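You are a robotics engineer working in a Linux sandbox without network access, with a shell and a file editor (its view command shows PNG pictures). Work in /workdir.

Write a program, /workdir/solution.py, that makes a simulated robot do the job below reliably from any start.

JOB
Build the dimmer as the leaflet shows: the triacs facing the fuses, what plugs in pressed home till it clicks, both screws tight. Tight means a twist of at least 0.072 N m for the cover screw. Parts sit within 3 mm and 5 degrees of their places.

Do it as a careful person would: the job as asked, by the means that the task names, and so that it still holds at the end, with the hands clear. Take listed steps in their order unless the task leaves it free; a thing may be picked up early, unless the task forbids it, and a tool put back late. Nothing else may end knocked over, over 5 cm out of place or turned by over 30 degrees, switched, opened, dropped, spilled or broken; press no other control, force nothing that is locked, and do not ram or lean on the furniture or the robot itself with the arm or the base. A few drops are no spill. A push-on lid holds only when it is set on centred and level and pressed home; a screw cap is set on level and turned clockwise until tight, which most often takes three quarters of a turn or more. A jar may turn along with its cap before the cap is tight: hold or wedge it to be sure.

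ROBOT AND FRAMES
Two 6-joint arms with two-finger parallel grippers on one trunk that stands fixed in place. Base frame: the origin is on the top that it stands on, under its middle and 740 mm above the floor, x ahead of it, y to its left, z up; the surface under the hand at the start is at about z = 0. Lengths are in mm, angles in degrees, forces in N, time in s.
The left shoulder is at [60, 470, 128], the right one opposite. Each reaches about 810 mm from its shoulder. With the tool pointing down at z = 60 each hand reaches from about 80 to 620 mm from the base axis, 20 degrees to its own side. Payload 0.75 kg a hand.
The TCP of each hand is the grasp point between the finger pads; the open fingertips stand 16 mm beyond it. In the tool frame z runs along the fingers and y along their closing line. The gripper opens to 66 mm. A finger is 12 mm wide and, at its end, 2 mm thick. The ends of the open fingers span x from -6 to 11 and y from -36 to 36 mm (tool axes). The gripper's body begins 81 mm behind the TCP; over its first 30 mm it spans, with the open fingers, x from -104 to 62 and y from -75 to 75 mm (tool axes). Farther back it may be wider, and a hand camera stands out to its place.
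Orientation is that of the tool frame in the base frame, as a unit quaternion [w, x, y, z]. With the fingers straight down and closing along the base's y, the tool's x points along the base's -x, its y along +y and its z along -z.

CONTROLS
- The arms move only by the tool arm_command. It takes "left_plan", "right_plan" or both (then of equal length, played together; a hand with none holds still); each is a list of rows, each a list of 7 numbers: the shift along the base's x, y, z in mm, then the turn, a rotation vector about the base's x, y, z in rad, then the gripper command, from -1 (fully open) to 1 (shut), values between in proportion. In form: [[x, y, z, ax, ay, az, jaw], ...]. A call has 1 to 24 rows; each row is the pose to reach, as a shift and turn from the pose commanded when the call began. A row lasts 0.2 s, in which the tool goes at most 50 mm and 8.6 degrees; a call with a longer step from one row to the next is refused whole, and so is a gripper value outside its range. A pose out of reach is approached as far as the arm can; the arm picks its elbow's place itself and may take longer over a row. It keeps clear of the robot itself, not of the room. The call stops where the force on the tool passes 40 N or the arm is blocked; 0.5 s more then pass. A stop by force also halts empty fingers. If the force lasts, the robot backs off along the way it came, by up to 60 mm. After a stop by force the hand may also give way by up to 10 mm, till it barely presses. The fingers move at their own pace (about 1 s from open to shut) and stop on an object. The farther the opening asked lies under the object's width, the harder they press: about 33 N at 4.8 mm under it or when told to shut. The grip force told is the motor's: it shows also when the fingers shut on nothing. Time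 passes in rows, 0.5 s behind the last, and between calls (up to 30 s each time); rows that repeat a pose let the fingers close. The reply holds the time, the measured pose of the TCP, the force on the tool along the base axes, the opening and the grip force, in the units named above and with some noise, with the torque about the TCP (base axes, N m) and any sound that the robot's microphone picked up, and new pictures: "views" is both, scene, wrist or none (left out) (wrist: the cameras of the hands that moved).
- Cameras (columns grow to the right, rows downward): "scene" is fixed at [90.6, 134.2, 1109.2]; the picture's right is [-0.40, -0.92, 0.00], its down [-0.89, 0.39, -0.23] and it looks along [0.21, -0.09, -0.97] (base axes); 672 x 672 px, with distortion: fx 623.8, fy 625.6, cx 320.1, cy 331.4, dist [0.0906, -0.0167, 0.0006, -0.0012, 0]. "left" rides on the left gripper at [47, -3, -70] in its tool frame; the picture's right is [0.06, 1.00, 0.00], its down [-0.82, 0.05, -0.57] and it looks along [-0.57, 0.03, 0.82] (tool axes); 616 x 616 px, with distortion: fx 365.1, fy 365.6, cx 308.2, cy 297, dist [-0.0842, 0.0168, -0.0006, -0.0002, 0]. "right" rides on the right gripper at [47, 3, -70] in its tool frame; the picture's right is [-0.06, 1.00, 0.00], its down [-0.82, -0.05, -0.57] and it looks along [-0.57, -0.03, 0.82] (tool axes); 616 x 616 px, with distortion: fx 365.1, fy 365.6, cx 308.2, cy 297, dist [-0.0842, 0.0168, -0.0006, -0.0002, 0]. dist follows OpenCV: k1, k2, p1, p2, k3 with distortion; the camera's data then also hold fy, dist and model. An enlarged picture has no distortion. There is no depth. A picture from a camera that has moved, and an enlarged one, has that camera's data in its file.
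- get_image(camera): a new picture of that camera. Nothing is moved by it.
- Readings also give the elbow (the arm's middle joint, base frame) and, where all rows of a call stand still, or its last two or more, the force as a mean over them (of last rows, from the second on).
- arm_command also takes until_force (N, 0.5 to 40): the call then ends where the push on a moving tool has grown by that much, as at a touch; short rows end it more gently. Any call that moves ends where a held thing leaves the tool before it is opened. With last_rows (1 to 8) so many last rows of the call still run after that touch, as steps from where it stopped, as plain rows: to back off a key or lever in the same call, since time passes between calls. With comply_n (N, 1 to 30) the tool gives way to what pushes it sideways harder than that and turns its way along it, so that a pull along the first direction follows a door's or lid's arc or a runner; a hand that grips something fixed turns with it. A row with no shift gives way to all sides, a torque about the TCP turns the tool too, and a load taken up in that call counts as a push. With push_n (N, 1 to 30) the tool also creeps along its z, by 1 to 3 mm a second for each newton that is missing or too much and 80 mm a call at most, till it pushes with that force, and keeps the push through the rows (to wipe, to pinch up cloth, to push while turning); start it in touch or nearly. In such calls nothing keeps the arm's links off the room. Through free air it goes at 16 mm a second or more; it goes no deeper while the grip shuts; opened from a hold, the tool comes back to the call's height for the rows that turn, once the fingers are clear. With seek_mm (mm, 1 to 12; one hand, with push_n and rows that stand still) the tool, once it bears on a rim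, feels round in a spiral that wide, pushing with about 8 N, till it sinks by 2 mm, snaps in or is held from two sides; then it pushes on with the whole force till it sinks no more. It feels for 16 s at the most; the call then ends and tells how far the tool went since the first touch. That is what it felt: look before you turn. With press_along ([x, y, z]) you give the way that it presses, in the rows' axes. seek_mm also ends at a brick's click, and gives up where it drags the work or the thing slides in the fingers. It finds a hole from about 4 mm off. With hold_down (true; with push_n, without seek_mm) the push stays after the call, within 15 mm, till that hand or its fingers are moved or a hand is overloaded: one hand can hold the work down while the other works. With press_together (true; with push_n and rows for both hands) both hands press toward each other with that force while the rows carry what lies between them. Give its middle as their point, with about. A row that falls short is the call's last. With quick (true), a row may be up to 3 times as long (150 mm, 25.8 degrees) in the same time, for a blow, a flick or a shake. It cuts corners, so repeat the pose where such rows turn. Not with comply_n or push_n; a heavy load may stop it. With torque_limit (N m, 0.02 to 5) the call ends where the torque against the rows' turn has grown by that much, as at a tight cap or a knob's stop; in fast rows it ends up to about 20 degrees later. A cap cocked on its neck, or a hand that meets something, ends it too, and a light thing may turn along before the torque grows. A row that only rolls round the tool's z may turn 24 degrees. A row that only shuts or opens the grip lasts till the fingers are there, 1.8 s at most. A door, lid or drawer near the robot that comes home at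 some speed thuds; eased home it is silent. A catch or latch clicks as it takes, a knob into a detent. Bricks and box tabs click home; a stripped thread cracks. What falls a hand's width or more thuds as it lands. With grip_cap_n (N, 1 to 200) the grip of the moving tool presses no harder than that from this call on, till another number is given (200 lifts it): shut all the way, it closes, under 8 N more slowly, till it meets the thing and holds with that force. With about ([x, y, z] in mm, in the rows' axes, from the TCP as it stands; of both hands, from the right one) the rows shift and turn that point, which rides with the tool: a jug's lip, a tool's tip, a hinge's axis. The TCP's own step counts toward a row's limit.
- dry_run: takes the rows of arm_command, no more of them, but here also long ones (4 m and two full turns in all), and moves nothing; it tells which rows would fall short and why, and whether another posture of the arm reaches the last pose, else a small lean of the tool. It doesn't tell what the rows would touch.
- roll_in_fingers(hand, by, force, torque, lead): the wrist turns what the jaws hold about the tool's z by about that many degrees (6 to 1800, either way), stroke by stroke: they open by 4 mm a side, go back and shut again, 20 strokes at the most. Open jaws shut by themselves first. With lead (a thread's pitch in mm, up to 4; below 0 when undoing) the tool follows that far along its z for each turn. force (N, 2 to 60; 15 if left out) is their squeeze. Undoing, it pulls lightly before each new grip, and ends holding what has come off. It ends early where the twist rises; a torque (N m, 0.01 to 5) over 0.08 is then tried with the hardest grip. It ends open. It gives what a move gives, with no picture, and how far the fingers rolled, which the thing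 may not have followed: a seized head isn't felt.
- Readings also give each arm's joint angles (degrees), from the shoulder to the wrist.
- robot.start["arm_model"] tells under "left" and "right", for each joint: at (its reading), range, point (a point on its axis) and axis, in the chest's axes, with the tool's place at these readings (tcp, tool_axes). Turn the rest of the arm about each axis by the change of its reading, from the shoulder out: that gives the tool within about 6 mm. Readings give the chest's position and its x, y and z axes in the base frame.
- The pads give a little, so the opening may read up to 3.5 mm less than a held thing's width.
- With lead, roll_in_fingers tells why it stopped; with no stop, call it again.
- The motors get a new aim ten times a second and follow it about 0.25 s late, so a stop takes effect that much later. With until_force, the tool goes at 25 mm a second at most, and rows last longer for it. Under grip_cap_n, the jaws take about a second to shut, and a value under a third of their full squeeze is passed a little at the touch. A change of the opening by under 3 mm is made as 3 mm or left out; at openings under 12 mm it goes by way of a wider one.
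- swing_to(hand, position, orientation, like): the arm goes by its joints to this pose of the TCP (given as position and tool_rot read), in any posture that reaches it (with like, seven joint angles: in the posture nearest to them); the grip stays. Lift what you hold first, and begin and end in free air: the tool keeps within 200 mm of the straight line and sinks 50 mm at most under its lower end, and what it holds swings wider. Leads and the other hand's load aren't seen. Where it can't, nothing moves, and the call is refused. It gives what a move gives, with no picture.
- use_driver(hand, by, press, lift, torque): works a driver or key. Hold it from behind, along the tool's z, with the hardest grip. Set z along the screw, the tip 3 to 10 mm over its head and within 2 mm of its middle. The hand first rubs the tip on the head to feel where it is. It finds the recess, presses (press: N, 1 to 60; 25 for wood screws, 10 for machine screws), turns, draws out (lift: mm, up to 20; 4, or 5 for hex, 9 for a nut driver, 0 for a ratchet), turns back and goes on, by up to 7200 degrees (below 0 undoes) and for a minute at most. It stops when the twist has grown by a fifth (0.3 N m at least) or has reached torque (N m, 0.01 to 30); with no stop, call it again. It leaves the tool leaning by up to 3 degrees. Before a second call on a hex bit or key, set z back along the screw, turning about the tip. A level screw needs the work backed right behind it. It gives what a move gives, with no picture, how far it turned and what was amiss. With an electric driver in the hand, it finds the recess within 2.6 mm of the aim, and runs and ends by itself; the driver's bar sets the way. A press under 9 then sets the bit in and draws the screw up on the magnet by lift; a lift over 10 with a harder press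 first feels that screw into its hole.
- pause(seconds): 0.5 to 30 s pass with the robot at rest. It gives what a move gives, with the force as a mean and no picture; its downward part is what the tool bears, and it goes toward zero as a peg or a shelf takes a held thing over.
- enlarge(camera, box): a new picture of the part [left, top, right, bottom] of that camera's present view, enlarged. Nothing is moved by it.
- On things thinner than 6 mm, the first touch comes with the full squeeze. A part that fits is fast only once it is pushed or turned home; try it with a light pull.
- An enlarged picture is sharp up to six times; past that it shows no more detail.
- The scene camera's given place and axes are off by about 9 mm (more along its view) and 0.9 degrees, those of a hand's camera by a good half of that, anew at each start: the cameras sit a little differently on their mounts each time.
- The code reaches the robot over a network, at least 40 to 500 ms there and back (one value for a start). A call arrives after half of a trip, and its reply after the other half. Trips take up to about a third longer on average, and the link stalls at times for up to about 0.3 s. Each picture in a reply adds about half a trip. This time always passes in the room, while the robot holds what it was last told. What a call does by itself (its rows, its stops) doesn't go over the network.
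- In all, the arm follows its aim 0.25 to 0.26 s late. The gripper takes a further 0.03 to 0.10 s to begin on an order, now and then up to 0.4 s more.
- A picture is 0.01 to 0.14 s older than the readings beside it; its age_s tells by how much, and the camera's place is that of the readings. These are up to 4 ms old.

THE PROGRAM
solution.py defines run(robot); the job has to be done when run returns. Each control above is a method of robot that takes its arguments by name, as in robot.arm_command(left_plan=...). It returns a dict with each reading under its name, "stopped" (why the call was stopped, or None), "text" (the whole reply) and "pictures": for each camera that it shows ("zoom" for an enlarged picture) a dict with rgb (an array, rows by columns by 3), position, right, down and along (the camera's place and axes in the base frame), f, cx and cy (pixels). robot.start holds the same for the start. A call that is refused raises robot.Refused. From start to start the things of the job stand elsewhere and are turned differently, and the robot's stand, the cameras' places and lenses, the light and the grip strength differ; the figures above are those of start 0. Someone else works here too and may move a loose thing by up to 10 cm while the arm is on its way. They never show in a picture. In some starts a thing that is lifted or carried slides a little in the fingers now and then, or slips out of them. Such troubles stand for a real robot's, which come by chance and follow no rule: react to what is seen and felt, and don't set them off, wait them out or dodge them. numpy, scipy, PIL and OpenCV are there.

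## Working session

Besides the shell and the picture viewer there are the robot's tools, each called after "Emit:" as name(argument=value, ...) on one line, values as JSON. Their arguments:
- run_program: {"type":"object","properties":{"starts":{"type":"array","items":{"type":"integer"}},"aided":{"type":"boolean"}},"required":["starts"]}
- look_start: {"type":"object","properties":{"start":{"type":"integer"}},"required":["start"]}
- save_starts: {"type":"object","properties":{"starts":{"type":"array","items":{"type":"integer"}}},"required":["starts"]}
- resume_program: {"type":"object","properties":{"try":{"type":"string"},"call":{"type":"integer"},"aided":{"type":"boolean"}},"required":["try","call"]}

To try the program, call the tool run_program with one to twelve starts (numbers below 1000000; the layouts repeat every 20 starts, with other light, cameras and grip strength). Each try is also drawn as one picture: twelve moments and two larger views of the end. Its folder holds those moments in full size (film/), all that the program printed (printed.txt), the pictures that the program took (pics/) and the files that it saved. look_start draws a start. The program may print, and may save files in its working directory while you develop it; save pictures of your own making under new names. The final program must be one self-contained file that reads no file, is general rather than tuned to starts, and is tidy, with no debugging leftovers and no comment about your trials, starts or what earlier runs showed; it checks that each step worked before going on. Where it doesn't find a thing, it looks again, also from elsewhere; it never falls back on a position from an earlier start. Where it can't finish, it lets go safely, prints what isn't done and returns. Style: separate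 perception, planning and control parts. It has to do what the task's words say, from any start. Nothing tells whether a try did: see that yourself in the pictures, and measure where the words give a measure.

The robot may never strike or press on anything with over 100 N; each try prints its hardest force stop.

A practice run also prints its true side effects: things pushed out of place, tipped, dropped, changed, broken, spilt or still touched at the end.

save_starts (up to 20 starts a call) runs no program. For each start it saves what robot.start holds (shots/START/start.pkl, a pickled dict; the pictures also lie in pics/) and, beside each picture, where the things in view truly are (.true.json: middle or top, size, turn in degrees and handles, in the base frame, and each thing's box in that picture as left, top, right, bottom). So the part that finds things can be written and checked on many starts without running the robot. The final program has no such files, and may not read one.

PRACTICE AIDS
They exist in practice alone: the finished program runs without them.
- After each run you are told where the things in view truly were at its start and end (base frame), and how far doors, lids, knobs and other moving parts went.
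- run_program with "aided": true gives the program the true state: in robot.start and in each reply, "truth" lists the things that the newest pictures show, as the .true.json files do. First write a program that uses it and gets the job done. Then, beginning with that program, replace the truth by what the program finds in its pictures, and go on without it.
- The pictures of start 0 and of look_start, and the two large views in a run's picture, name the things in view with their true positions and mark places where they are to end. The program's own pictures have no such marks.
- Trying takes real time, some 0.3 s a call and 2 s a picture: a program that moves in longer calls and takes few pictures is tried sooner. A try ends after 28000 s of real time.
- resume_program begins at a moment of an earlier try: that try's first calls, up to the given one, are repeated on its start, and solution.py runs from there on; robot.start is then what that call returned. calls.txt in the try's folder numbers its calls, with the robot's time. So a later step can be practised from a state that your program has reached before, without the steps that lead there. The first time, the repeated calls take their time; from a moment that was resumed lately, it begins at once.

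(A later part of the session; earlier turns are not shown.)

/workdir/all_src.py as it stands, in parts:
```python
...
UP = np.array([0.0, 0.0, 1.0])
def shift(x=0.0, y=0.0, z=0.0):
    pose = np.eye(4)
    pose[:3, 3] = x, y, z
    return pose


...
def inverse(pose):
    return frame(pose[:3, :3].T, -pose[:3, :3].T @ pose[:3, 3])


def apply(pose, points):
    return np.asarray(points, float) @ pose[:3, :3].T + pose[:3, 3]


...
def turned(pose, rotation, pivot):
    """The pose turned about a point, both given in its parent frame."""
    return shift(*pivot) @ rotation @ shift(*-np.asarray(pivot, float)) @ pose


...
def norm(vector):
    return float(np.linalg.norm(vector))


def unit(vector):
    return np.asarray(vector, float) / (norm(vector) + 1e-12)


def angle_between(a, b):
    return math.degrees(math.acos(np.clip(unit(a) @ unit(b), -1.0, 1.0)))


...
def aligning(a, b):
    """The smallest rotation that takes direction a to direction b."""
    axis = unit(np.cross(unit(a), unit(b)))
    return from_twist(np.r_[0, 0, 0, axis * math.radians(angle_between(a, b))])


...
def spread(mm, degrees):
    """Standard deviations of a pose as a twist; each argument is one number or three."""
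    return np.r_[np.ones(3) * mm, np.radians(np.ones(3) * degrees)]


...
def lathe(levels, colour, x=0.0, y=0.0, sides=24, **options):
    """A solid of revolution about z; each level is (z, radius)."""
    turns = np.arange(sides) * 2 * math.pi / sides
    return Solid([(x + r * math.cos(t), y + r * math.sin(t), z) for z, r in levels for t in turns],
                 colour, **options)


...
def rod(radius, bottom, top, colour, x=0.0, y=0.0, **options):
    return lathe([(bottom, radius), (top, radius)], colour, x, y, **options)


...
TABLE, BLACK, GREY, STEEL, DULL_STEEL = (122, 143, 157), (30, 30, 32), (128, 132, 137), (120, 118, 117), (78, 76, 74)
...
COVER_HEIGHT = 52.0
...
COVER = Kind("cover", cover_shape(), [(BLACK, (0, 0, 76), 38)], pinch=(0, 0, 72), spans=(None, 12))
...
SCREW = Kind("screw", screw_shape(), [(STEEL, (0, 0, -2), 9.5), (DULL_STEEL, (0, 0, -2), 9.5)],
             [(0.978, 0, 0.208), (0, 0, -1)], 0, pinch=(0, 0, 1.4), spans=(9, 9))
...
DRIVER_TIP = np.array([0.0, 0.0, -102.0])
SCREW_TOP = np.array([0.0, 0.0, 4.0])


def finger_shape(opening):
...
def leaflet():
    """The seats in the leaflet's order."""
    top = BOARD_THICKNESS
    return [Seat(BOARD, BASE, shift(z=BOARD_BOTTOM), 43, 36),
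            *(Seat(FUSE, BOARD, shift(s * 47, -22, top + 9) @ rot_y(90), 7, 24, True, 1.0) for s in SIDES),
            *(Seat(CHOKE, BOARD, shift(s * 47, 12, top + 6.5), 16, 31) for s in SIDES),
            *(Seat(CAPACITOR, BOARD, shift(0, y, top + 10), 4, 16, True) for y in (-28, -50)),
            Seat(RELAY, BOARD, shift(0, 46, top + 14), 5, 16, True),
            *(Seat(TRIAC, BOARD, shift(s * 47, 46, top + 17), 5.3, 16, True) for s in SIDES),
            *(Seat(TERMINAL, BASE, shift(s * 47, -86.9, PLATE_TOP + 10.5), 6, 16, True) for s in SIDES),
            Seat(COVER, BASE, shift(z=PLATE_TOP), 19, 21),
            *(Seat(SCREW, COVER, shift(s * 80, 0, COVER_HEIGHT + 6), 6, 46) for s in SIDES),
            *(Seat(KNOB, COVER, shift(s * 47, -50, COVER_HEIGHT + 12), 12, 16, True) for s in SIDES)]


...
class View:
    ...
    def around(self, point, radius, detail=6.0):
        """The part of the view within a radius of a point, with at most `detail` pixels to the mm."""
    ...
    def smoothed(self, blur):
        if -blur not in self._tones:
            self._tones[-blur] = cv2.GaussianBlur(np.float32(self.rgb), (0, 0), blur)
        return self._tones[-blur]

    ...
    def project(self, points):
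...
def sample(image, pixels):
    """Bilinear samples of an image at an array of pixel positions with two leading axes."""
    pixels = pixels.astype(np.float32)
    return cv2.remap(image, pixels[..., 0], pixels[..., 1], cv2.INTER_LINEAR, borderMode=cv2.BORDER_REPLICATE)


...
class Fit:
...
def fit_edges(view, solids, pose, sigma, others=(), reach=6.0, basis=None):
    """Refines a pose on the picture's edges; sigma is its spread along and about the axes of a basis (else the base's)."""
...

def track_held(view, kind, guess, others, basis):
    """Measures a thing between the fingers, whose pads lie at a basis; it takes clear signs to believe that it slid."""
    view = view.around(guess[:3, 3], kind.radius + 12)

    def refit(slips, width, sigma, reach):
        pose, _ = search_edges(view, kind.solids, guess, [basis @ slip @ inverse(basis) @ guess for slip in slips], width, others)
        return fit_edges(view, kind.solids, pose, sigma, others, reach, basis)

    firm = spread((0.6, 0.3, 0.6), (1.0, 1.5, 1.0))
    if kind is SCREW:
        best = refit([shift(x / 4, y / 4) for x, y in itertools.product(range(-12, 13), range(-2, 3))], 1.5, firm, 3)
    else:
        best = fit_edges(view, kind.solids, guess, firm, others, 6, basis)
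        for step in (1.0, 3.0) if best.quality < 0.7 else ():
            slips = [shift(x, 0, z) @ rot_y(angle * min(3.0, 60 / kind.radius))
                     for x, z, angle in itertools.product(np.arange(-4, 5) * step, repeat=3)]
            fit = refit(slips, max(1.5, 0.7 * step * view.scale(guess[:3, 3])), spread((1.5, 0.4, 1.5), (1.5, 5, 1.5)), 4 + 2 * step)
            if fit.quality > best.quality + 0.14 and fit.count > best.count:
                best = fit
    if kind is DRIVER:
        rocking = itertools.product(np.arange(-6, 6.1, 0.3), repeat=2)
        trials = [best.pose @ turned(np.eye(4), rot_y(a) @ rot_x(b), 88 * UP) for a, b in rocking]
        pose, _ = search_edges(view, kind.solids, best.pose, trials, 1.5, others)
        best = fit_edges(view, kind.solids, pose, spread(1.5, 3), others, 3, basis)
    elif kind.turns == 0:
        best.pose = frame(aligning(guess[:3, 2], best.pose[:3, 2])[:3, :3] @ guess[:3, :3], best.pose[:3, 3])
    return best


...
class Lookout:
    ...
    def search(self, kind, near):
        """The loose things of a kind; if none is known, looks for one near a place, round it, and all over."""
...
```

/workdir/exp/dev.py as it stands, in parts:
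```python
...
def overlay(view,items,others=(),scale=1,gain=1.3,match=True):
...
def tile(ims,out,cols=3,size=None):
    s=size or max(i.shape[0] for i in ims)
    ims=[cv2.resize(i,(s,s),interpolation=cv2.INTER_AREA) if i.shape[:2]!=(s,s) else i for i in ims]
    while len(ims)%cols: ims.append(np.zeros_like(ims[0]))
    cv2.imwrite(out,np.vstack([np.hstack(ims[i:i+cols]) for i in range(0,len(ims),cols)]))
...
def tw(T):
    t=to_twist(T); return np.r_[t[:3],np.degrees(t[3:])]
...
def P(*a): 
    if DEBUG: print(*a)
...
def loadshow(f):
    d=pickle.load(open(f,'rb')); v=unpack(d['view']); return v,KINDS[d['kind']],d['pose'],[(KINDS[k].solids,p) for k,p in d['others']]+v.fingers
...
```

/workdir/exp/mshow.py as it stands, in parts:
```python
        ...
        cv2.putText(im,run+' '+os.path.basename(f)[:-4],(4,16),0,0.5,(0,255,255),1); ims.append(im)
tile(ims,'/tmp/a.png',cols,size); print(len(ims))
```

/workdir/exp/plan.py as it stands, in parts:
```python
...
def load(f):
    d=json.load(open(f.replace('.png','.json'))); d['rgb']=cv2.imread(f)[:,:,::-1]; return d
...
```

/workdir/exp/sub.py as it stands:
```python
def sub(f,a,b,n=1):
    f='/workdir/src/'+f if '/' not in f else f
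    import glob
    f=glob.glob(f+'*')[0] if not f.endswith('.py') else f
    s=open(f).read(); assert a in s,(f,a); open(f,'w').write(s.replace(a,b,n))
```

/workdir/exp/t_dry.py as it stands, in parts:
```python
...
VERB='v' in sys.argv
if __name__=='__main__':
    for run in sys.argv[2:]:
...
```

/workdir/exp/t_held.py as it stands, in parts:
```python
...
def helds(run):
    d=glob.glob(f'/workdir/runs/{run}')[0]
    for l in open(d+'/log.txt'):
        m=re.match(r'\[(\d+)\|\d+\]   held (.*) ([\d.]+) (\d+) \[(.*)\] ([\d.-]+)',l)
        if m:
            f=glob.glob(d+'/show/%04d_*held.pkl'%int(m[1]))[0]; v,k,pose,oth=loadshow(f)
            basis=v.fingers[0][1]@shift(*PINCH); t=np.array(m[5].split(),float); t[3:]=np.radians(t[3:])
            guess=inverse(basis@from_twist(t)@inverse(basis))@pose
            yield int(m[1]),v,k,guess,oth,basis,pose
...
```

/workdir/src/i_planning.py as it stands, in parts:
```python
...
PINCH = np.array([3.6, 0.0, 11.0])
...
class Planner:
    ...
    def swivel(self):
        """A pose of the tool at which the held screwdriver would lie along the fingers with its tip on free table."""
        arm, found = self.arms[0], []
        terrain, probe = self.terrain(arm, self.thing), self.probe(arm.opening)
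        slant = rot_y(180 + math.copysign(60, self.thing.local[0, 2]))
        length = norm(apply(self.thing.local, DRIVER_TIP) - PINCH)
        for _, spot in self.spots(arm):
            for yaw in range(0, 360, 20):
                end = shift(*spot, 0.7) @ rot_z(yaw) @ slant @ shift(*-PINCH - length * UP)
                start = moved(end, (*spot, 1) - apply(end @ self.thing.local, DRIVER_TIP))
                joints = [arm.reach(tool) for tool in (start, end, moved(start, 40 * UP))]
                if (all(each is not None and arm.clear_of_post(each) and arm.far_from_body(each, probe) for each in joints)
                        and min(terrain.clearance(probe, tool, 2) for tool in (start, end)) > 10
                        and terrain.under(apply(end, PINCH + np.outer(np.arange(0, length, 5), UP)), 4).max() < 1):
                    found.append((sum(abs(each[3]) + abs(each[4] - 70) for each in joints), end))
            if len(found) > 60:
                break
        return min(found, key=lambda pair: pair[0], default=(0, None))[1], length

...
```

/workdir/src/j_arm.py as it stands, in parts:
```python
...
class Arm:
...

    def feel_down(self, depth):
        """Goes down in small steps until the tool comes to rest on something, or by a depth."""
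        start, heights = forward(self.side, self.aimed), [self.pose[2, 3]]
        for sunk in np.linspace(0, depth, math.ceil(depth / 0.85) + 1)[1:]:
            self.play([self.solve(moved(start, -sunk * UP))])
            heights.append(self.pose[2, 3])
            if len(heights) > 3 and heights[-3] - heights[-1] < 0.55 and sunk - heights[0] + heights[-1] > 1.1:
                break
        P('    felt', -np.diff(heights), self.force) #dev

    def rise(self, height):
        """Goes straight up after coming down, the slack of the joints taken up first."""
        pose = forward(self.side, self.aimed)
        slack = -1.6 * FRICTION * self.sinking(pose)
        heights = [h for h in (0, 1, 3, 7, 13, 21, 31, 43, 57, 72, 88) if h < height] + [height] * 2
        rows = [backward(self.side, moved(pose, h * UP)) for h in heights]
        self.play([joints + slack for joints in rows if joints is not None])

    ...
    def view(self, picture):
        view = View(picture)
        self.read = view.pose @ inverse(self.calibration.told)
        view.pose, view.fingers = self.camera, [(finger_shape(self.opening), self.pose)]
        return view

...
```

```bash
cd /workdir; grep -n "def lathe" -B1 -A12 src/b_solids.py; grep -n "def rod" -A4 src/b_solids.py; cat > exp/t_sdepth.py <<'E'
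from dev import *
import re
rows=[]
for r in sorted(glob.glob('/workdir/runs/055_*')):
    for l in open(r+'/log.txt'):
        if 'held screw' in l: call=int(l[1:l.index('|')])
        if 'SCAN (0, 7)' in l:
            rows.append((r,call,float(re.search(r' h (\S+)',l)[1])))
def radial(v,pose,z,r0,w=0.35):
    a=np.radians(np.arange(0,360,3)); rs=r0+np.linspace(-w,w,57)
    pts=np.stack([np.outer(rs,np.cos(a)),np.outer(rs,np.sin(a)),np.full((len(rs),len(a)),z)],-1)
    prof=sample(v.smoothed(0.8),v.project(apply(pose,pts))).mean(-1)
    g=np.abs(np.gradient(prof,axis=0)); k=g.argmax(0); s=g.max(0); ok=s>0.5*np.median(s)
    A=np.c_[np.ones(len(a)),np.cos(a),np.sin(a)]; y=rs[k]; w_=ok*1.0
    for _ in range(5):
        c=np.linalg.lstsq(A*w_[:,None],y*w_,rcond=None)[0]; w_=ok/(1+((y-A@c)/0.06)**2)
    return c,np.median(s)
ims=[]
if __name__=='__main__':
  for r,call,h in rows:
    v,k,pose,o=loadshow(glob.glob(r+'/show/%04d*held*'%call)[0]); d=norm(apply(pose,SCREW_TOP)-v.pose[:3,3]); los=unit(pose[:3,3]-v.pose[:3,3])
    out=[radial(v,pose,4,2.88),radial(v,pose,4,3.6)]
    f=fit_edges(v.around(pose[:3,3],24),k.solids,pose,spread((0.6,0.6,8),1.0),o,3,pose)
    print(r[-8:],call,'h0-6 %.1f'%(h-6),'ang %.0f'%angle_between(los,-pose[:3,2]),'free %.1f q %.2f'%((pose[:3,3]-f.pose[:3,3])@pose[:3,2],f.quality),*['r %.3f (%.0f) -> %.1f |'%(c[0],s,d*(r0/c[0]-1)) for (c,s),r0 in zip(out,(2.88,3.6))])
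    ims.append(overlay(v,[(k.solids,pose)],o)[150:466,150:466])
  tile(ims,'/tmp/a.png',5,316)
E
./py exp/t_sdepth.py
```

```text
67-
68:def lathe(levels, colour, x=0.0, y=0.0, sides=24, **options):
69-    """A solid of revolution about z; each level is (z, radius)."""
70-    turns = np.arange(sides) * 2 * math.pi / sides
71-    return Solid([(x + r * math.cos(t), y + r * math.sin(t), z) for z, r in levels for t in turns],
72-                 colour, **options)
73-
74-
75-def squarish(levels, colour):
76-    """A solid whose section is a rounded square, a little flattened along x; each level is (z, half width)."""
77-    turns = np.arange(16) * math.pi / 8
78-    section = np.c_[np.cos(turns), np.sin(turns)]
79-    section *= (0.96, 1.0) / np.linalg.norm(section, 2.6, axis=1, keepdims=True)
80-    return Solid([(*(r * point), z) for z, r in levels for point in section], colour)
83:def rod(radius, bottom, top, colour, x=0.0, y=0.0, **options):
84-    return lathe([(bottom, radius), (top, radius)], colour, x, y, **options)
85-
86-
87-def stripe(a, b, width, z, colour):
start102 99 h0-6 0.6 ang 3 free -0.6 q 0.96 r 2.857 (12) -> 0.7 | r 3.625 (14) -> -0.6 |
start102 1656 h0-6 2.1 ang 3 free 0.3 q 0.96 r 2.822 (12) -> 1.8 | r 3.582 (14) -> 0.4 |
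start104 104 h0-6 2.3 ang 3 free 1.0 q 0.99 r 2.795 (14) -> 2.4 | r 3.559 (16) -> 0.9 |
start104 208 h0-6 -0.1 ang 7 free -0.4 q 0.95 r 2.845 (14) -> 1.0 | r 3.620 (17) -> -0.4 |
start104 253 h0-6 2.3 ang 7 free -0.5 q 0.95 r 2.847 (15) -> 0.9 | r 3.624 (17) -> -0.5 |
start104 304 h0-6 1.2 ang 4 free -0.3 q 0.95 r 2.841 (14) -> 1.1 | r 3.615 (15) -> -0.3 |
start109 101 h0-6 2.3 ang 5 free 1.2 q 0.98 r 2.806 (12) -> 2.5 | r 3.551 (11) -> 1.3 |
start109 323 h0-6 3.5 ang 9 free 1.6 q 0.90 r 2.788 (8) -> 3.2 | r 3.530 (11) -> 1.9 |
start115 108 h0-6 4.3 ang 12 free 3.9 q 0.97 r 2.701 (10) -> 5.2 | r 3.428 (13) -> 4.0 |
start115 320 h0-6 1.0 ang 12 free -0.2 q 0.93 r 2.844 (13) -> 1.0 | r 3.608 (16) -> -0.2 |
start124 103 h0-6 2.1 ang 1 free 0.8 q 0.93 r 2.810 (10) -> 2.4 | r 3.570 (11) -> 0.8 |
start124 255 h0-6 2.0 ang 4 free -1.2 q 0.99 r 2.863 (15) -> 0.6 | r 3.646 (18) -> -1.2 |
start124 306 h0-6 2.2 ang 3 free -1.3 q 0.99 r 2.862 (15) -> 0.6 | r 3.644 (18) -> -1.2 |
start124 365 h0-6 2.2 ang 4 free -1.2 q 0.99 r 2.860 (15) -> 0.7 | r 3.645 (18) -> -1.2 |
start124 487 h0-6 2.0 ang 4 free -1.0 q 0.92 r 2.862 (10) -> 0.6 | r 3.634 (11) -> -0.9 |
start133 110 h0-6 1.3 ang 5 free 0.2 q 0.97 r 2.830 (13) -> 1.5 | r 3.587 (14) -> 0.3 |
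start133 321 h0-6 3.9 ang 6 free 2.5 q 0.98 r 2.753 (12) -> 4.0 | r 3.490 (13) -> 2.7 |
start134 145 h0-6 1.7 ang 5 free 0.4 q 0.98 r 2.823 (12) -> 1.9 | r 3.588 (13) -> 0.3 |
start134 329 h0-6 1.1 ang 5 free 1.3 q 0.97 r 2.790 (11) -> 3.1 | r 3.543 (13) -> 1.5 |
start134 393 h0-6 0.6 ang 4 free 0.7 q 0.98 r 2.805 (14) -> 2.5 | r 3.563 (16) -> 1.0 |
start142 103 h0-6 1.8 ang 5 free 0.9 q 0.96 r 2.813 (10) -> 2.1 | r 3.561 (12) -> 1.0 |
start142 179 h0-6 0.3 ang 5 free -0.4 q 0.95 r 2.846 (12) -> 1.1 | r 3.606 (15) -> -0.2 |
start142 253 h0-6 1.1 ang 5 free -0.0 q 0.92 r 2.842 (11) -> 1.2 | r 3.598 (12) -> 0.0 |
start142 301 h0-6 1.3 ang 5 free -0.3 q 0.93 r 2.848 (10) -> 1.0 | r 3.606 (13) -> -0.1 |
start142 350 h0-6 1.8 ang 5 free 0.2 q 0.96 r 2.832 (12) -> 1.5 | r 3.589 (15) -> 0.3 |
start142 552 h0-6 2.2 ang 9 free 0.4 q 0.87 r 2.821 (9) -> 1.9 | r 3.575 (12) -> 0.6 |
```

View /tmp/a.png

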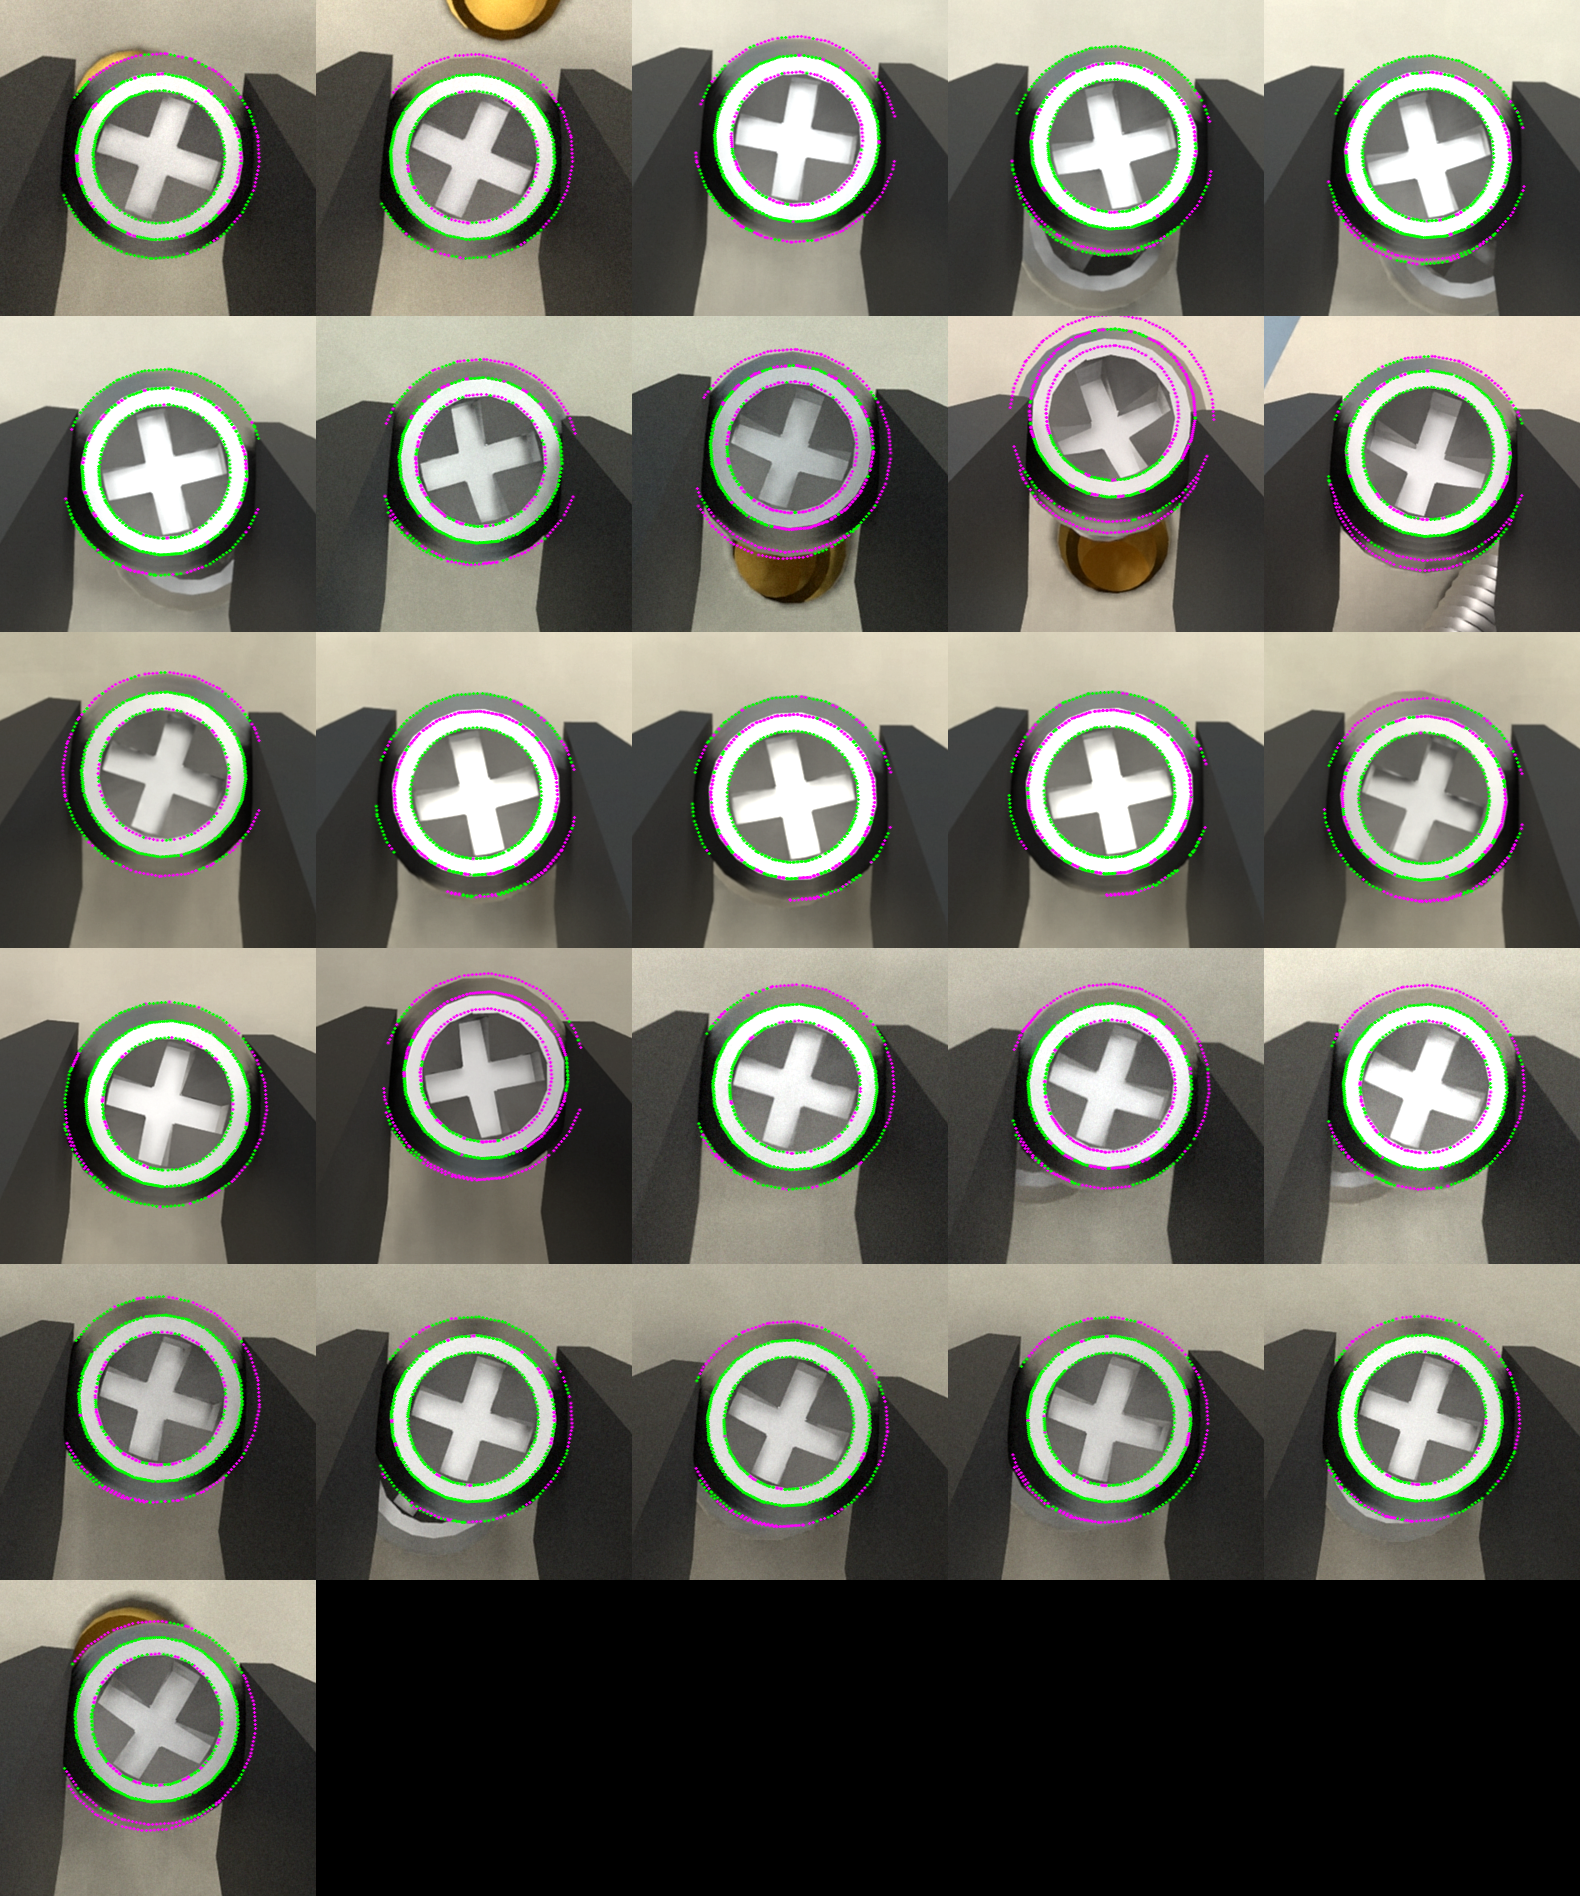

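```bash
cd /workdir; cat > /tmp/e.py <<'E'
from sub import sub
sub('c_','''    return [lathe([(0, 4.5), (3, 4.5), (4, 3.6)], STEEL, shiny=True),
            lathe([(-12, 1.6), (-11, 2.3), (0, 2.3)], STEEL, shiny=True),
            rod(3.6, 3.98, 4.02, STEEL, solid=False), rod(2.88, 4.0, 4.04, STEEL, solid=False, shiny=True)]''',
'''    return [lathe([(0, 4.5), (3.1, 4.5), (4, 3.676)], STEEL, shiny=True),
            lathe([(-12, 1.7), (-10.8, 2.44), (0, 2.44)], STEEL, shiny=True),
            rod(3.676, 3.98, 4.02, STEEL, solid=False), rod(2.896, 4.0, 4.04, STEEL, solid=False, shiny=True)]''')
sub('f_','''        best = refit([shift(x / 4, y / 4) for x, y in itertools.product(range(-12, 13), range(-2, 3))], 1.5, firm, 3)
''','''        best = refit([shift(x / 4, y / 4) @ shift(*z * unit(apply(inverse(basis), view.pose[:3, 3])))
                      for x, y, z in itertools.product(range(-16, 17), range(-2, 3), (-3, 0, 3))],
                     1.5, spread((3.0, 0.3, 3.0), 1.0), 3)
''')
E
./py /tmp/e.py; cat > exp/t_sdepth.py <<'E'
from dev import *
import re
for r in sorted(glob.glob('/workdir/runs/055_*')):
    for l in open(r+'/log.txt'):
        if 'held screw' in l: call=int(l[1:l.index('|')])
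        if 'SCAN (0, 7)' in l and len(re.findall(r'\(\d+, \[',l))==1 and 'tilt' not in l:
            h=float(re.search(r' h (\S+)',l)[1])
            v,k,pose,o=loadshow(glob.glob(r+'/show/%04d*held*'%call)[0])
            f=track_held(v,k,pose,o,v.fingers[0][1]@shift(*PINCH))
            print(r[-8:],call,'h0-6 %.1f'%(h-6),'free %.1f q %.2f'%((pose[:3,3]-f.pose[:3,3])@pose[:3,2],f.quality),tw(inverse(pose)@f.pose)[3:])
print('seated')
for r in sorted(glob.glob('/workdir/runs/05[245]_*')):
    for fn in sorted(glob.glob(r+'/show/*seated*')):
        v,k,pose,o=loadshow(fn)
        if k is SCREW:
            cover=[p for s,p in o if s is COVER.solids][0]
            cf=sorted(glob.glob(r+'/show/%04d*carrier*'%(int(os.path.basename(fn)[:4])-1)))
            cover=loadshow(cf[-1])[2]
            f=fit_edges(v.around(pose[:3,3],14),k.solids,pose,spread(3,2),o,3)
            if f.quality>0.7: print(r[-8:],'%.2f'%f.quality,(inverse(cover)@f.pose)[:3,3],'ang',round(angle_between(v.pose[:3,3]-pose[:3,3],UP)))
E
./py exp/t_sdepth.py
```

```text
start102 99 h0-6 0.6 free 0.6 q 0.94 [-0.01 -0.02  0.  ]
start104 104 h0-6 2.3 free 1.9 q 0.99 [-0.06 -0.01 -0.  ]
start109 101 h0-6 2.3 free 2.3 q 0.98 [-0.11 -0.04 -0.  ]
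start115 108 h0-6 4.3 free 5.3 q 0.94 [-0.02 -0.25  0.  ]
start124 103 h0-6 2.1 free 2.1 q 0.95 [ 0.03 -0.03 -0.  ]
start133 110 h0-6 1.3 free 1.3 q 0.96 [-0.16 -0.03 -0.  ]
start134 145 h0-6 1.7 free 1.5 q 0.99 [-0.    0.02 -0.  ]
start142 103 h0-6 1.8 free 2.0 q 0.97 [-0.07 -0.02  0.  ]
seated
start114 0.80 [80.76  0.31 56.88] ang 9
start115 0.82 [-80.16  -0.06  56.66] ang 4
start115 0.83 [80.55 -0.42 56.73] ang 18
start117 0.81 [-80.32  -0.34  56.84] ang 5
start117 0.85 [79.42  0.26 56.54] ang 14
start119 0.85 [-80.47  -0.47  56.77] ang 14
start119 0.90 [80.46 -0.16 56.81] ang 15
start122 0.85 [-79.29   0.29  56.77] ang 1
start122 0.80 [80.25 -0.42 56.67] ang 4
start120 0.90 [-79.82   0.28  56.96] ang 3
start120 0.85 [79.47  0.   56.78] ang 10
start124 0.83 [-79.5   -0.1   56.71] ang 10
start133 0.72 [-79.33   0.69  57.05] ang 48
start133 0.85 [80.31  0.62 56.76] ang 3
start136 0.79 [-80.34  -0.1   56.75] ang 8
start136 0.80 [79.85 -0.2  56.75] ang 1
start137 0.93 [-80.54  -0.15  56.73] ang 3
start138 0.85 [-79.82  -0.11  56.89] ang 1
start138 0.83 [80.45  0.6  56.84] ang 1
start102 0.84 [80.32 -0.35 56.63] ang 2
start109 0.77 [-79.67   0.58  56.66] ang 5
start109 0.81 [80.4   0.69 56.81] ang 9
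start115 0.92 [-79.66   0.35  56.83] ang 10
start133 0.83 [-79.57   0.71  56.61] ang 3
start142 0.82 [80.43  0.43 56.78] ang 9
```

```bash
cd /workdir; cat > exp/t_cross.py <<'E'
from dev import *
import re
def cross(view,pose,D,half=1.5):
    ticks=np.arange(-50,51)*0.05; n=round(half/0.05)
    grid=np.stack([*np.meshgrid(ticks,ticks),np.full((101,101),4.0-D)],-1)
    patch=sample(view.smoothed(1.0),view.project(apply(pose,grid))).mean(-1)
    best=(-1,0,0); mask=np.hypot(*np.mgrid[-n:n+1,-n:n+1])<=n
    S=np.zeros((2*(50-n)+1,)*2)
    for i,j in np.ndindex(S.shape):
        p=patch[i:i+2*n+1,j:j+2*n+1]; a=p[mask]-p[mask].mean(); b=np.rot90(p)[mask]-p[mask].mean(); c=a[::-1]
        S[i,j]=(2*a@b+a@c)/(3*a@a)
    i,j=np.unravel_index(S.argmax(),S.shape)
    w=np.maximum(S-0.9*S.max(),0); I,J=np.indices(S.shape)
    return np.array([(w*J).sum()/w.sum()-50+n,(w*I).sum()/w.sum()-50+n])*0.05,S.max()
data=[]
for r in sorted(glob.glob('/workdir/runs/055_*')):
    for l in open(r+'/log.txt'):
        if 'held screw' in l: call=int(l[1:l.index('|')])
        if 'SCAN' in l:
            T=[int(t) for t,z in re.findall(r'\((\d+), \[\S+ \S+ (\S+)\]',l) if float(z)>68]
            if len(T)!=1 or not ('(0, 7)' in l or '(0, 0)' in l or '(1.5, 0)' in l): continue
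            v,k,pose,o=loadshow(glob.glob(r+'/show/%04d*held*'%call)[0])
            f=track_held(v,k,pose,o,v.fingers[0][1]@shift(*PINCH)); data.append((r[-3:],call,T[0],v,f.pose))
for D in (1.5,2,2.5,3):
    errs=[]
    for r,call,T,v,pose in data:
        c,s=cross(v,pose,D); ax=pose[:3,:3]@unit(np.r_[-c,D]); errs.append(angle_between(ax,UP)-T)
        if D==2.5: print(r,call,'view %.0f'%angle_between(v.pose[:3,3]-pose[:3,3],pose[:3,2]),'true',T,'est %.1f'%angle_between(ax,UP),'before %.1f'%angle_between(pose[:3,2],UP),np.degrees(v.fingers[0][1][:3,:3].T@np.cross(pose[:3,2],ax))[:2],'s %.2f'%s)
    print(D,np.mean(errs),np.std(errs))
E
./py exp/t_cross.py | awk 'NR%2==1 || NF==3'
```

```text
Traceback (most recent call last):
  File "/workdir/exp/t_cross.py", line 20, in <module>
    T=[int(t) for t,z in re.findall(r'\((\d+), \[\S+ \S+ (\S+)\]',l) if float(z)>68]
                                                                        ~~~~~^^^
ValueError: could not convert string to float: '75.0])'
```

```bash
cd /workdir; sed -i 's/\\\[\\S+ \\S+ (\\S+)\\\]/\\[[\\d.]+, [\\d.]+, ([\\d.]+)\\]/' exp/t_cross.py; ./py exp/t_cross.py | awk 'NR%2==1 || NF==3'
```

```text
1.5 2.5139667328013924 3.619808183958364
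2 0.34243187749956494 1.5219168595980634
102 99 view 3 true 2 est 2.0 before 0.8 [-1.51 -0.16] s 0.96
102 211 view 4 true 0 est 0.4 before 0.1 [-0.26 -0.28] s 0.96
102 1668 view 3 true 5 est 3.7 before 1.1 [-1.74 -2.6 ] s 0.98
102 1825 view 3 true 0 est 0.6 before 0.4 [-0.81 -0.43] s 0.96
104 114 view 3 true 1 est 0.3 before 0.5 [-0.09  0.52] s 0.98
104 218 view 8 true 24 est 23.2 before 1.9 [  0.12 -21.28] s 0.22
104 264 view 9 true 33 est 27.2 before 0.4 [-14.53  20.1 ] s 0.45
104 314 view 4 true 8 est 5.6 before 1.1 [-0.95 -4.83] s 0.94
109 109 view 5 true 1 est 1.5 before 0.4 [1.01 1.08] s 0.93
109 270 view 6 true 0 est 1.2 before 0.5 [0.07 0.7 ] s 0.95
109 332 view 10 true 3 est 2.6 before 0.1 [-1.55  1.73] s 0.94
109 471 view 12 true 1 est 2.7 before 0.5 [0.62 2.  ] s 0.92
115 118 view 13 true 9 est 6.9 before 0.8 [-0.12 -6.17] s 0.70
115 263 view 13 true 4 est 3.9 before 0.2 [-0.66  3.78] s 0.90
115 333 view 12 true 3 est 1.2 before 0.8 [0.46 0.32] s 0.89
115 457 view 13 true 1 est 1.2 before 0.6 [-0.38  1.7 ] s 0.90
124 111 view 1 true 1 est 3.4 before 0.3 [ 2.15 -2.68] s 0.90
124 267 view 4 true 1 est 1.1 before 0.6 [-0.65 -1.41] s 0.90
124 314 view 3 true 0 est 0.5 before 0.3 [-0.   -0.65] s 0.92
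124 372 view 3 true 1 est 0.8 before 0.7 [ 0.4  -0.71] s 0.91
124 496 view 4 true 1 est 2.5 before 0.6 [ 1.41 -2.67] s 0.86
133 124 view 5 true 1 est 0.2 before 0.5 [-0.08  0.2 ] s 0.98
133 265 view 5 true 1 est 1.4 before 1.0 [-0.92 -0.13] s 0.99
133 328 view 6 true 2 est 1.4 before 0.4 [1.02 0.26] s 0.94
134 145 view 5 true 1 est 1.5 before 1.6 [-1.4  -0.14] s 0.97
134 329 view 5 true 3 est 2.1 before 0.8 [-0.91 -2.68] s 0.97
134 393 view 5 true 3 est 2.1 before 0.6 [-1.24 -2.27] s 0.97
142 103 view 6 true 1 est 0.9 before 0.9 [0.25 0.49] s 0.95
142 179 view 5 true 2 est 2.8 before 1.5 [-2.52 -0.44] s 0.95
142 253 view 5 true 1 est 1.4 before 1.5 [-1.67 -1.75] s 0.94
142 301 view 5 true 2 est 0.6 before 1.2 [-0.1  -1.77] s 0.94
142 350 view 5 true 1 est 1.8 before 1.6 [-1.92 -1.03] s 0.97
142 423 view 6 true 27 est 27.4 before 0.3 [15.22 20.35] s 0.22
142 552 view 9 true 3 est 2.6 before 0.1 [-1.99  1.21] s 0.94
142 650 view 10 true 1 est 2.1 before 0.2 [0.89 1.97] s 0.91
2.5 -0.3439934887295558 1.7726441440798995
3 -0.39963316985369596 2.8062671052623025
```

```bash
cd /workdir; cat > /tmp/e.py <<'E'
from sub import sub
sub('c_','''SCREW_TOP = np.array([0.0, 0.0, 4.0])
''','''SCREW_TOP = np.array([0.0, 0.0, 4.0])
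RECESS_DEPTH = 2.15
''')
sub('c_','''shift(s * 80, 0, COVER_HEIGHT + 6), 6, 46)''','''shift(s * 80, 0, COVER_HEIGHT + 4.75), 7.25, 46, proud=1.5)''')
sub('f_','''def track_held(view''','''def screw_axis(view, pose):
    """A screw's axis from the floor of the cross in its head, which looks alike after a quarter turn; and how alike."""
    ticks, disc = np.linspace(-2.4, 2.4, 49), np.hypot(*np.mgrid[-15:16, -15:16]) <= 15
    floor = np.stack([*np.meshgrid(ticks, ticks), np.full((49, 49), -RECESS_DEPTH)], -1) + SCREW_TOP
    patch = sample(view.smoothed(1.0), view.project(apply(pose, floor))).mean(-1)
    windows = np.lib.stride_tricks.sliding_window_view(patch, disc.shape)
    windows = (windows - windows[..., disc].mean(-1)[..., None, None]) * disc
    likeness = (windows * np.rot90(windows, axes=(2, 3))).sum((2, 3)) / ((windows ** 2).sum((2, 3)) + 1.0)
    weights = np.maximum(likeness - likeness.max() + 0.1, 0)
    x, y = np.array([weights.sum(0), weights.sum(1)]) @ ticks[15:-15] / weights.sum()
    return pose[:3, :3] @ unit((-x, -y, RECESS_DEPTH)), likeness.max()


def track_held(view''')
sub('f_','''    view = view.around(guess[:3, 3], kind.radius + 12)

    def refit''','''    sharp, view = view, view.around(guess[:3, 3], kind.radius + 12)

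    def refit''')
sub('f_','''spread((3.0, 0.3, 3.0), 1.0), 3)
''','''spread((3.0, 0.3, 3.0), 1.0), 3)
        top = apply(best.pose, SCREW_TOP)
        if angle_between(view.pose[:3, 3] - top, best.pose[:3, 2]) < 24:
            axis, likeness = screw_axis(sharp, best.pose)
            P('  cross', round(likeness, 2), round(angle_between(axis, best.pose[:3, 2]), 1)) #dev
            best.pose = turned(best.pose, aligning(best.pose[:3, 2], 0.8 * axis + 0.2 * best.pose[:3, 2]), top)
            best.quality *= likeness > 0.55
''')
s=open('/workdir/src/j_arm.py').read()
a=s.index('    def feel_down'); b=s.index('    def rise(')
open('/workdir/src/j_arm.py','w').write(s[:a]+s[b:])
E
./py /tmp/e.py; cat > exp/t_cross.py <<'E'
from dev import *
import re
rows=[]
for r in sorted(glob.glob('/workdir/runs/05[024]_*')):
    for fn in sorted(glob.glob(r+'/show/*held*')):
        if os.path.getsize(fn)<1000: continue
        d=pickle.load(open(fn,'rb'))
        if d['kind']!='screw': continue
        v,k,pose,o=loadshow(fn); a=angle_between(v.pose[:3,3]-pose[:3,3],pose[:3,2])
        if a<24:
            f=track_held(v,k,pose,o,v.fingers[0][1]@shift(*PINCH)); ax,s=screw_axis(v,f.pose)
            rows.append((round(a),r[-3:],os.path.basename(fn)[:4],round(float(s),2),round(angle_between(f.pose[:3,2],pose[:3,2]),1),round(float(f.quality),2)))
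print(' '.join('%d:%s/%s s%.2f t%.1f q%.2f |'%r for r in sorted(rows)))
E
./py exp/t_cross.py; cat src/h_world.py
```

```text
0:136/0663 s0.98 t1.8 q0.97 | 2:108/0694 s0.99 t0.6 q1.00 | 2:108/0732 s0.96 t2.7 q0.98 | 2:122/0691 s0.96 t2.3 q0.99 | 2:122/0702 s0.98 t0.6 q0.98 | 2:138/0582 s0.87 t3.2 q0.94 | 2:138/0626 s0.93 t1.7 q0.98 | 3:102/0586 s0.91 t4.3 q0.97 | 3:103/0612 s0.89 t4.2 q0.95 | 3:103/0648 s0.90 t0.5 q0.92 | 3:106/0561 s0.98 t1.3 q1.00 | 3:110/0537 s0.94 t1.3 q0.97 | 4:105/0640 s0.96 t1.4 q0.98 | 4:120/0520 s0.93 t0.6 q0.99 | 4:137/0559 s0.97 t2.1 q0.96 | 5:117/0634 s0.96 t0.8 q0.98 | 5:134/0618 s0.86 t6.5 q0.85 | 5:142/0686 s0.95 t0.7 q0.95 | 5:142/0695 s0.97 t1.0 q0.95 | 6:115/0558 s0.96 t1.2 q0.97 | 6:122/0766 s0.95 t1.4 q0.98 | 8:133/0643 s0.88 t1.8 q0.94 | 9:133/0654 s0.82 t3.7 q0.92 | 10:114/0586 s0.92 t0.5 q0.93 | 11:104/0605 s0.85 t19.0 q0.00 | 11:136/0639 s0.91 t0.4 q0.93 | 12:101/0694 s0.92 t0.4 q0.89 | 12:104/0612 s0.65 t5.2 q0.46 | 13:124/0638 s0.82 t1.6 q0.94 | 13:124/0649 s0.12 t9.3 q0.00 | 13:124/0677 s0.84 t0.5 q0.94 | 13:134/0731 s0.22 t14.9 q0.00 | 13:134/0740 s0.03 t2.6 q0.00 | 14:107/0510 s0.87 t0.9 q0.91 | 14:120/0559 s0.85 t1.5 q0.90 | 15:101/0715 s0.85 t0.4 q0.92 | 15:102/0627 s0.88 t1.2 q0.89 | 15:110/0562 s0.75 t2.6 q0.93 | 15:110/0567 s0.76 t2.4 q0.94 | 15:134/0721 s0.02 t5.1 q0.00 | 16:102/0634 s0.87 t1.4 q0.92 | 16:110/0573 s0.76 t1.7 q0.94 | 16:117/0675 s0.65 t2.4 q0.90 | 16:134/0697 s0.33 t7.4 q0.00 | 16:134/0712 s0.18 t9.2 q0.00 | 17:102/0642 s0.85 t1.0 q0.90 | 17:102/0647 s0.84 t1.2 q0.94 | 17:104/0565 s0.16 t14.0 q0.00 | 17:119/0577 s0.85 t0.6 q0.91 | 17:119/0617 s0.79 t1.3 q0.92 | 17:134/0690 s0.56 t0.7 q0.84 | 17:134/0705 s0.31 t17.8 q0.00 | 18:102/0652 s0.82 t1.2 q0.94 | 18:105/0585 s0.80 t0.3 q0.90 | 18:106/0597 s0.64 t1.7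 q0.91 | 18:107/0550 s0.82 t1.8 q0.91 | 18:109/0565 s0.81 t4.0 q0.91 | 18:109/0572 s0.85 t1.8 q0.95 | 18:109/0577 s0.85 t2.2 q0.95 | 22:115/0593 s0.63 t1.5 q0.95 | 22:115/0624 s0.66 t1.6 q0.93 | 23:115/0600 s0.64 t1.7 q0.93 | 23:115/0611 s0.64 t1.8 q0.92 | 23:115/0618 s0.67 t1.7 q0.91 |
# ======================================================================================
# Perception, part 4: what is known to be on the table
# ======================================================================================

STOCK = {BASE: 1, BOARD: 1, COVER: 1, HOLDER: 1, BLOCK: 1, DRIVER: 1, FUSE: 2, CHOKE: 2, CAPACITOR: 2, RELAY: 1, TRIAC: 2,
         TERMINAL: 2, SCREW: 2, KNOB: 2}
GRID_CORNER, GRID_SIZE, CELL = np.array([-200, -720]), np.array([1000, 1480]), 4


class Thing:
    """A thing and its pose; one that is held or fitted rides on its carrier."""

    def __init__(self, kind, pose):
        self.kind, self.carrier, self.local = kind, None, pose
        self.settled = len(kind.twins) == 1

    @property
    def pose(self):
        return self.local if self.carrier is None else self.carrier.pose @ self.local

    @pose.setter
    def pose(self, pose):
        self.local = from_twist(to_twist(pose if self.carrier is None else inverse(self.carrier.pose) @ pose))

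    @property
    def root(self):
        """The lowest of the things that this one is fitted to."""
        return self.carrier.root if isinstance(self.carrier, Thing) else self

    def ride(self, carrier):
        pose, self.carrier = self.pose, carrier
        self.pose = pose

    def come_loose(self):
        """From now on the thing lies by itself, and which way round has to be seen afresh."""
        self.ride(None)
        self.settled = len(self.kind.twins) == 1

    def overlaps(self, other):
        """Whether a good part of this thing lies inside another."""
        points = apply(inverse(other.pose) @ self.pose, 0.85 * self.kind.skin[::len(self.kind.skin) // 60 + 1])
        inside = [(points @ solid.planes[:, :3].T + solid.planes[:, 3] < 0).all(1) for solid in other.kind.solids]
        apart = (self.pose - other.pose)[:3, 3] * (1, 1, self.kind is not other.kind)
        return np.any(inside, axis=0).mean() > 0.15 or norm(apart) < 6


class World:
    """The things recognised so far, and the cells of the table that are known to bear nothing else.

    mirages: things that a close look did not bear out; tried: the grasps already tried for the present step.
    """

    def __init__(self):
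        self.things, self.mirages, self.tried = [], [], []
        self.bare = np.zeros(GRID_SIZE // CELL, bool)

    def all_of(self, kind):
        return [thing for thing in self.things if thing.kind is kind]

    def loose(self, kind):
        return [thing for thing in self.all_of(kind) if thing.carrier is None]

    def topmost(self):
        """The uppermost large part of the dimmer as it stands."""
        return next(thing for kind in (COVER, BOARD, BASE) for thing in self.all_of(kind) if thing.root.kind is BASE)

    def missing(self, kind):
        return STOCK[kind] - len(self.all_of(kind))

    def doubt(self, thing):
        self.things.remove(thing)
        self.mirages.append(thing)

    def scene(self, view, *left_out):
        """What a view should show, apart from some things."""
        return [(thing.kind.solids, thing.pose) for thing in self.things if thing not in left_out] + view.fingers

    def sights(self, views, *left_out):
        return [(view, self.scene(view, *left_out)) for view in views]

    def discover(self, views, usual=True):
        """Looks in balanced views for what is missing: large things first, as small ones may lie on them."""
        for kinds in ((BOARD, COVER, HOLDER, BLOCK, DRIVER), (FUSE, CHOKE, CAPACITOR, RELAY, TRIAC, TERMINAL, KNOB), (SCREW,)):
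            found = [(score, Thing(kind, pose)) for kind in filter(self.missing, kinds)
                     for score, pose in detect(self.sights(views), kind, usual)]
            for score, thing in sorted(found, key=lambda pair: -pair[0]):
                P('  cand', thing.kind.name, round(score, 2), thing.pose[:3, 3], self.missing(thing.kind), any(map(thing.overlaps, self.things))) #dev
                doubts = sum(other.kind is thing.kind and gap(other.pose, thing.pose)[0] < 8 for other in self.mirages)
                mistaken = [screw for screw in self.loose(SCREW) if thing.kind is not SCREW and screw.overlaps(thing)]
                others = [other for other in self.things if other not in mistaken]
                if score > 0.42 and doubts < 2 and self.missing(thing.kind) and not any(map(thing.overlaps, others)):
                    self.things = [*others, thing]

    def take_stock(self, views, unusual=True):
        """Drops the loose things that balanced views show to be gone, and looks for whatever is missing."""
        for thing in [thing for thing in self.things if thing.carrier is None and thing.kind is not BASE]:
            sights = self.sights(views, thing)
            if (any(exposure(view, thing.kind, thing.pose, others) > 0.8 for view, others in sights)
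                    and evidence(sights, thing.kind, thing.pose) < 0.2):
                P('  gone', thing.kind.name, thing.pose[:3, 3]) #dev
                self.things.remove(thing)
        for usual in (True, False)[:1 + unusual]:
            self.discover(views, usual)
        for view in views:
            self.note_bare(view)

    def note_bare(self, view):
        """Marks the cells at which a balanced view shows the table or a known thing."""
        cells = np.dstack([*(np.indices(self.bare.shape) + 0.5) * CELL + GRID_CORNER[:, None, None], 0.0 * self.bare])
        eye, pixels = view.pose[:3, 3], view.project(cells)
        distance = np.linalg.norm(cells - eye, axis=-1)
        seen = view.contains(pixels, 2) & (eye[2] > 0.7 * distance) & (apply(inverse(view.pose), cells)[..., 2] > 0)
        self.bare |= seen & (mismatch(sample(view.rgb, pixels), TABLE, 0.45) < 0.13)
        seen &= ~self.bare
        scene = self.scene(view)
        owner = cast(eye, (cells[seen] - eye) / distance[seen][:, None], scene)[3]
        self.bare[seen] = (owner >= 0) & (owner < len(scene) - len(view.fingers))

    def strange_heights(self):
        """How high whatever else there is may rise, judged by its breadth; one value a mm."""
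        strange = cv2.morphologyEx(np.uint8(~self.bare), cv2.MORPH_OPEN, np.ones((2, 2), np.uint8))
        strange = cv2.morphologyEx(strange, cv2.MORPH_CLOSE, np.ones((5, 5), np.uint8))
        inside = np.minimum(cv2.distanceTransform(strange, cv2.DIST_L2, 3), 100) * CELL
        heights = np.where(inside > 0, np.minimum(6 + 1.5 * inside, 100), 0)
        return np.kron(heights, np.ones((CELL, CELL))).astype(np.float32)
```

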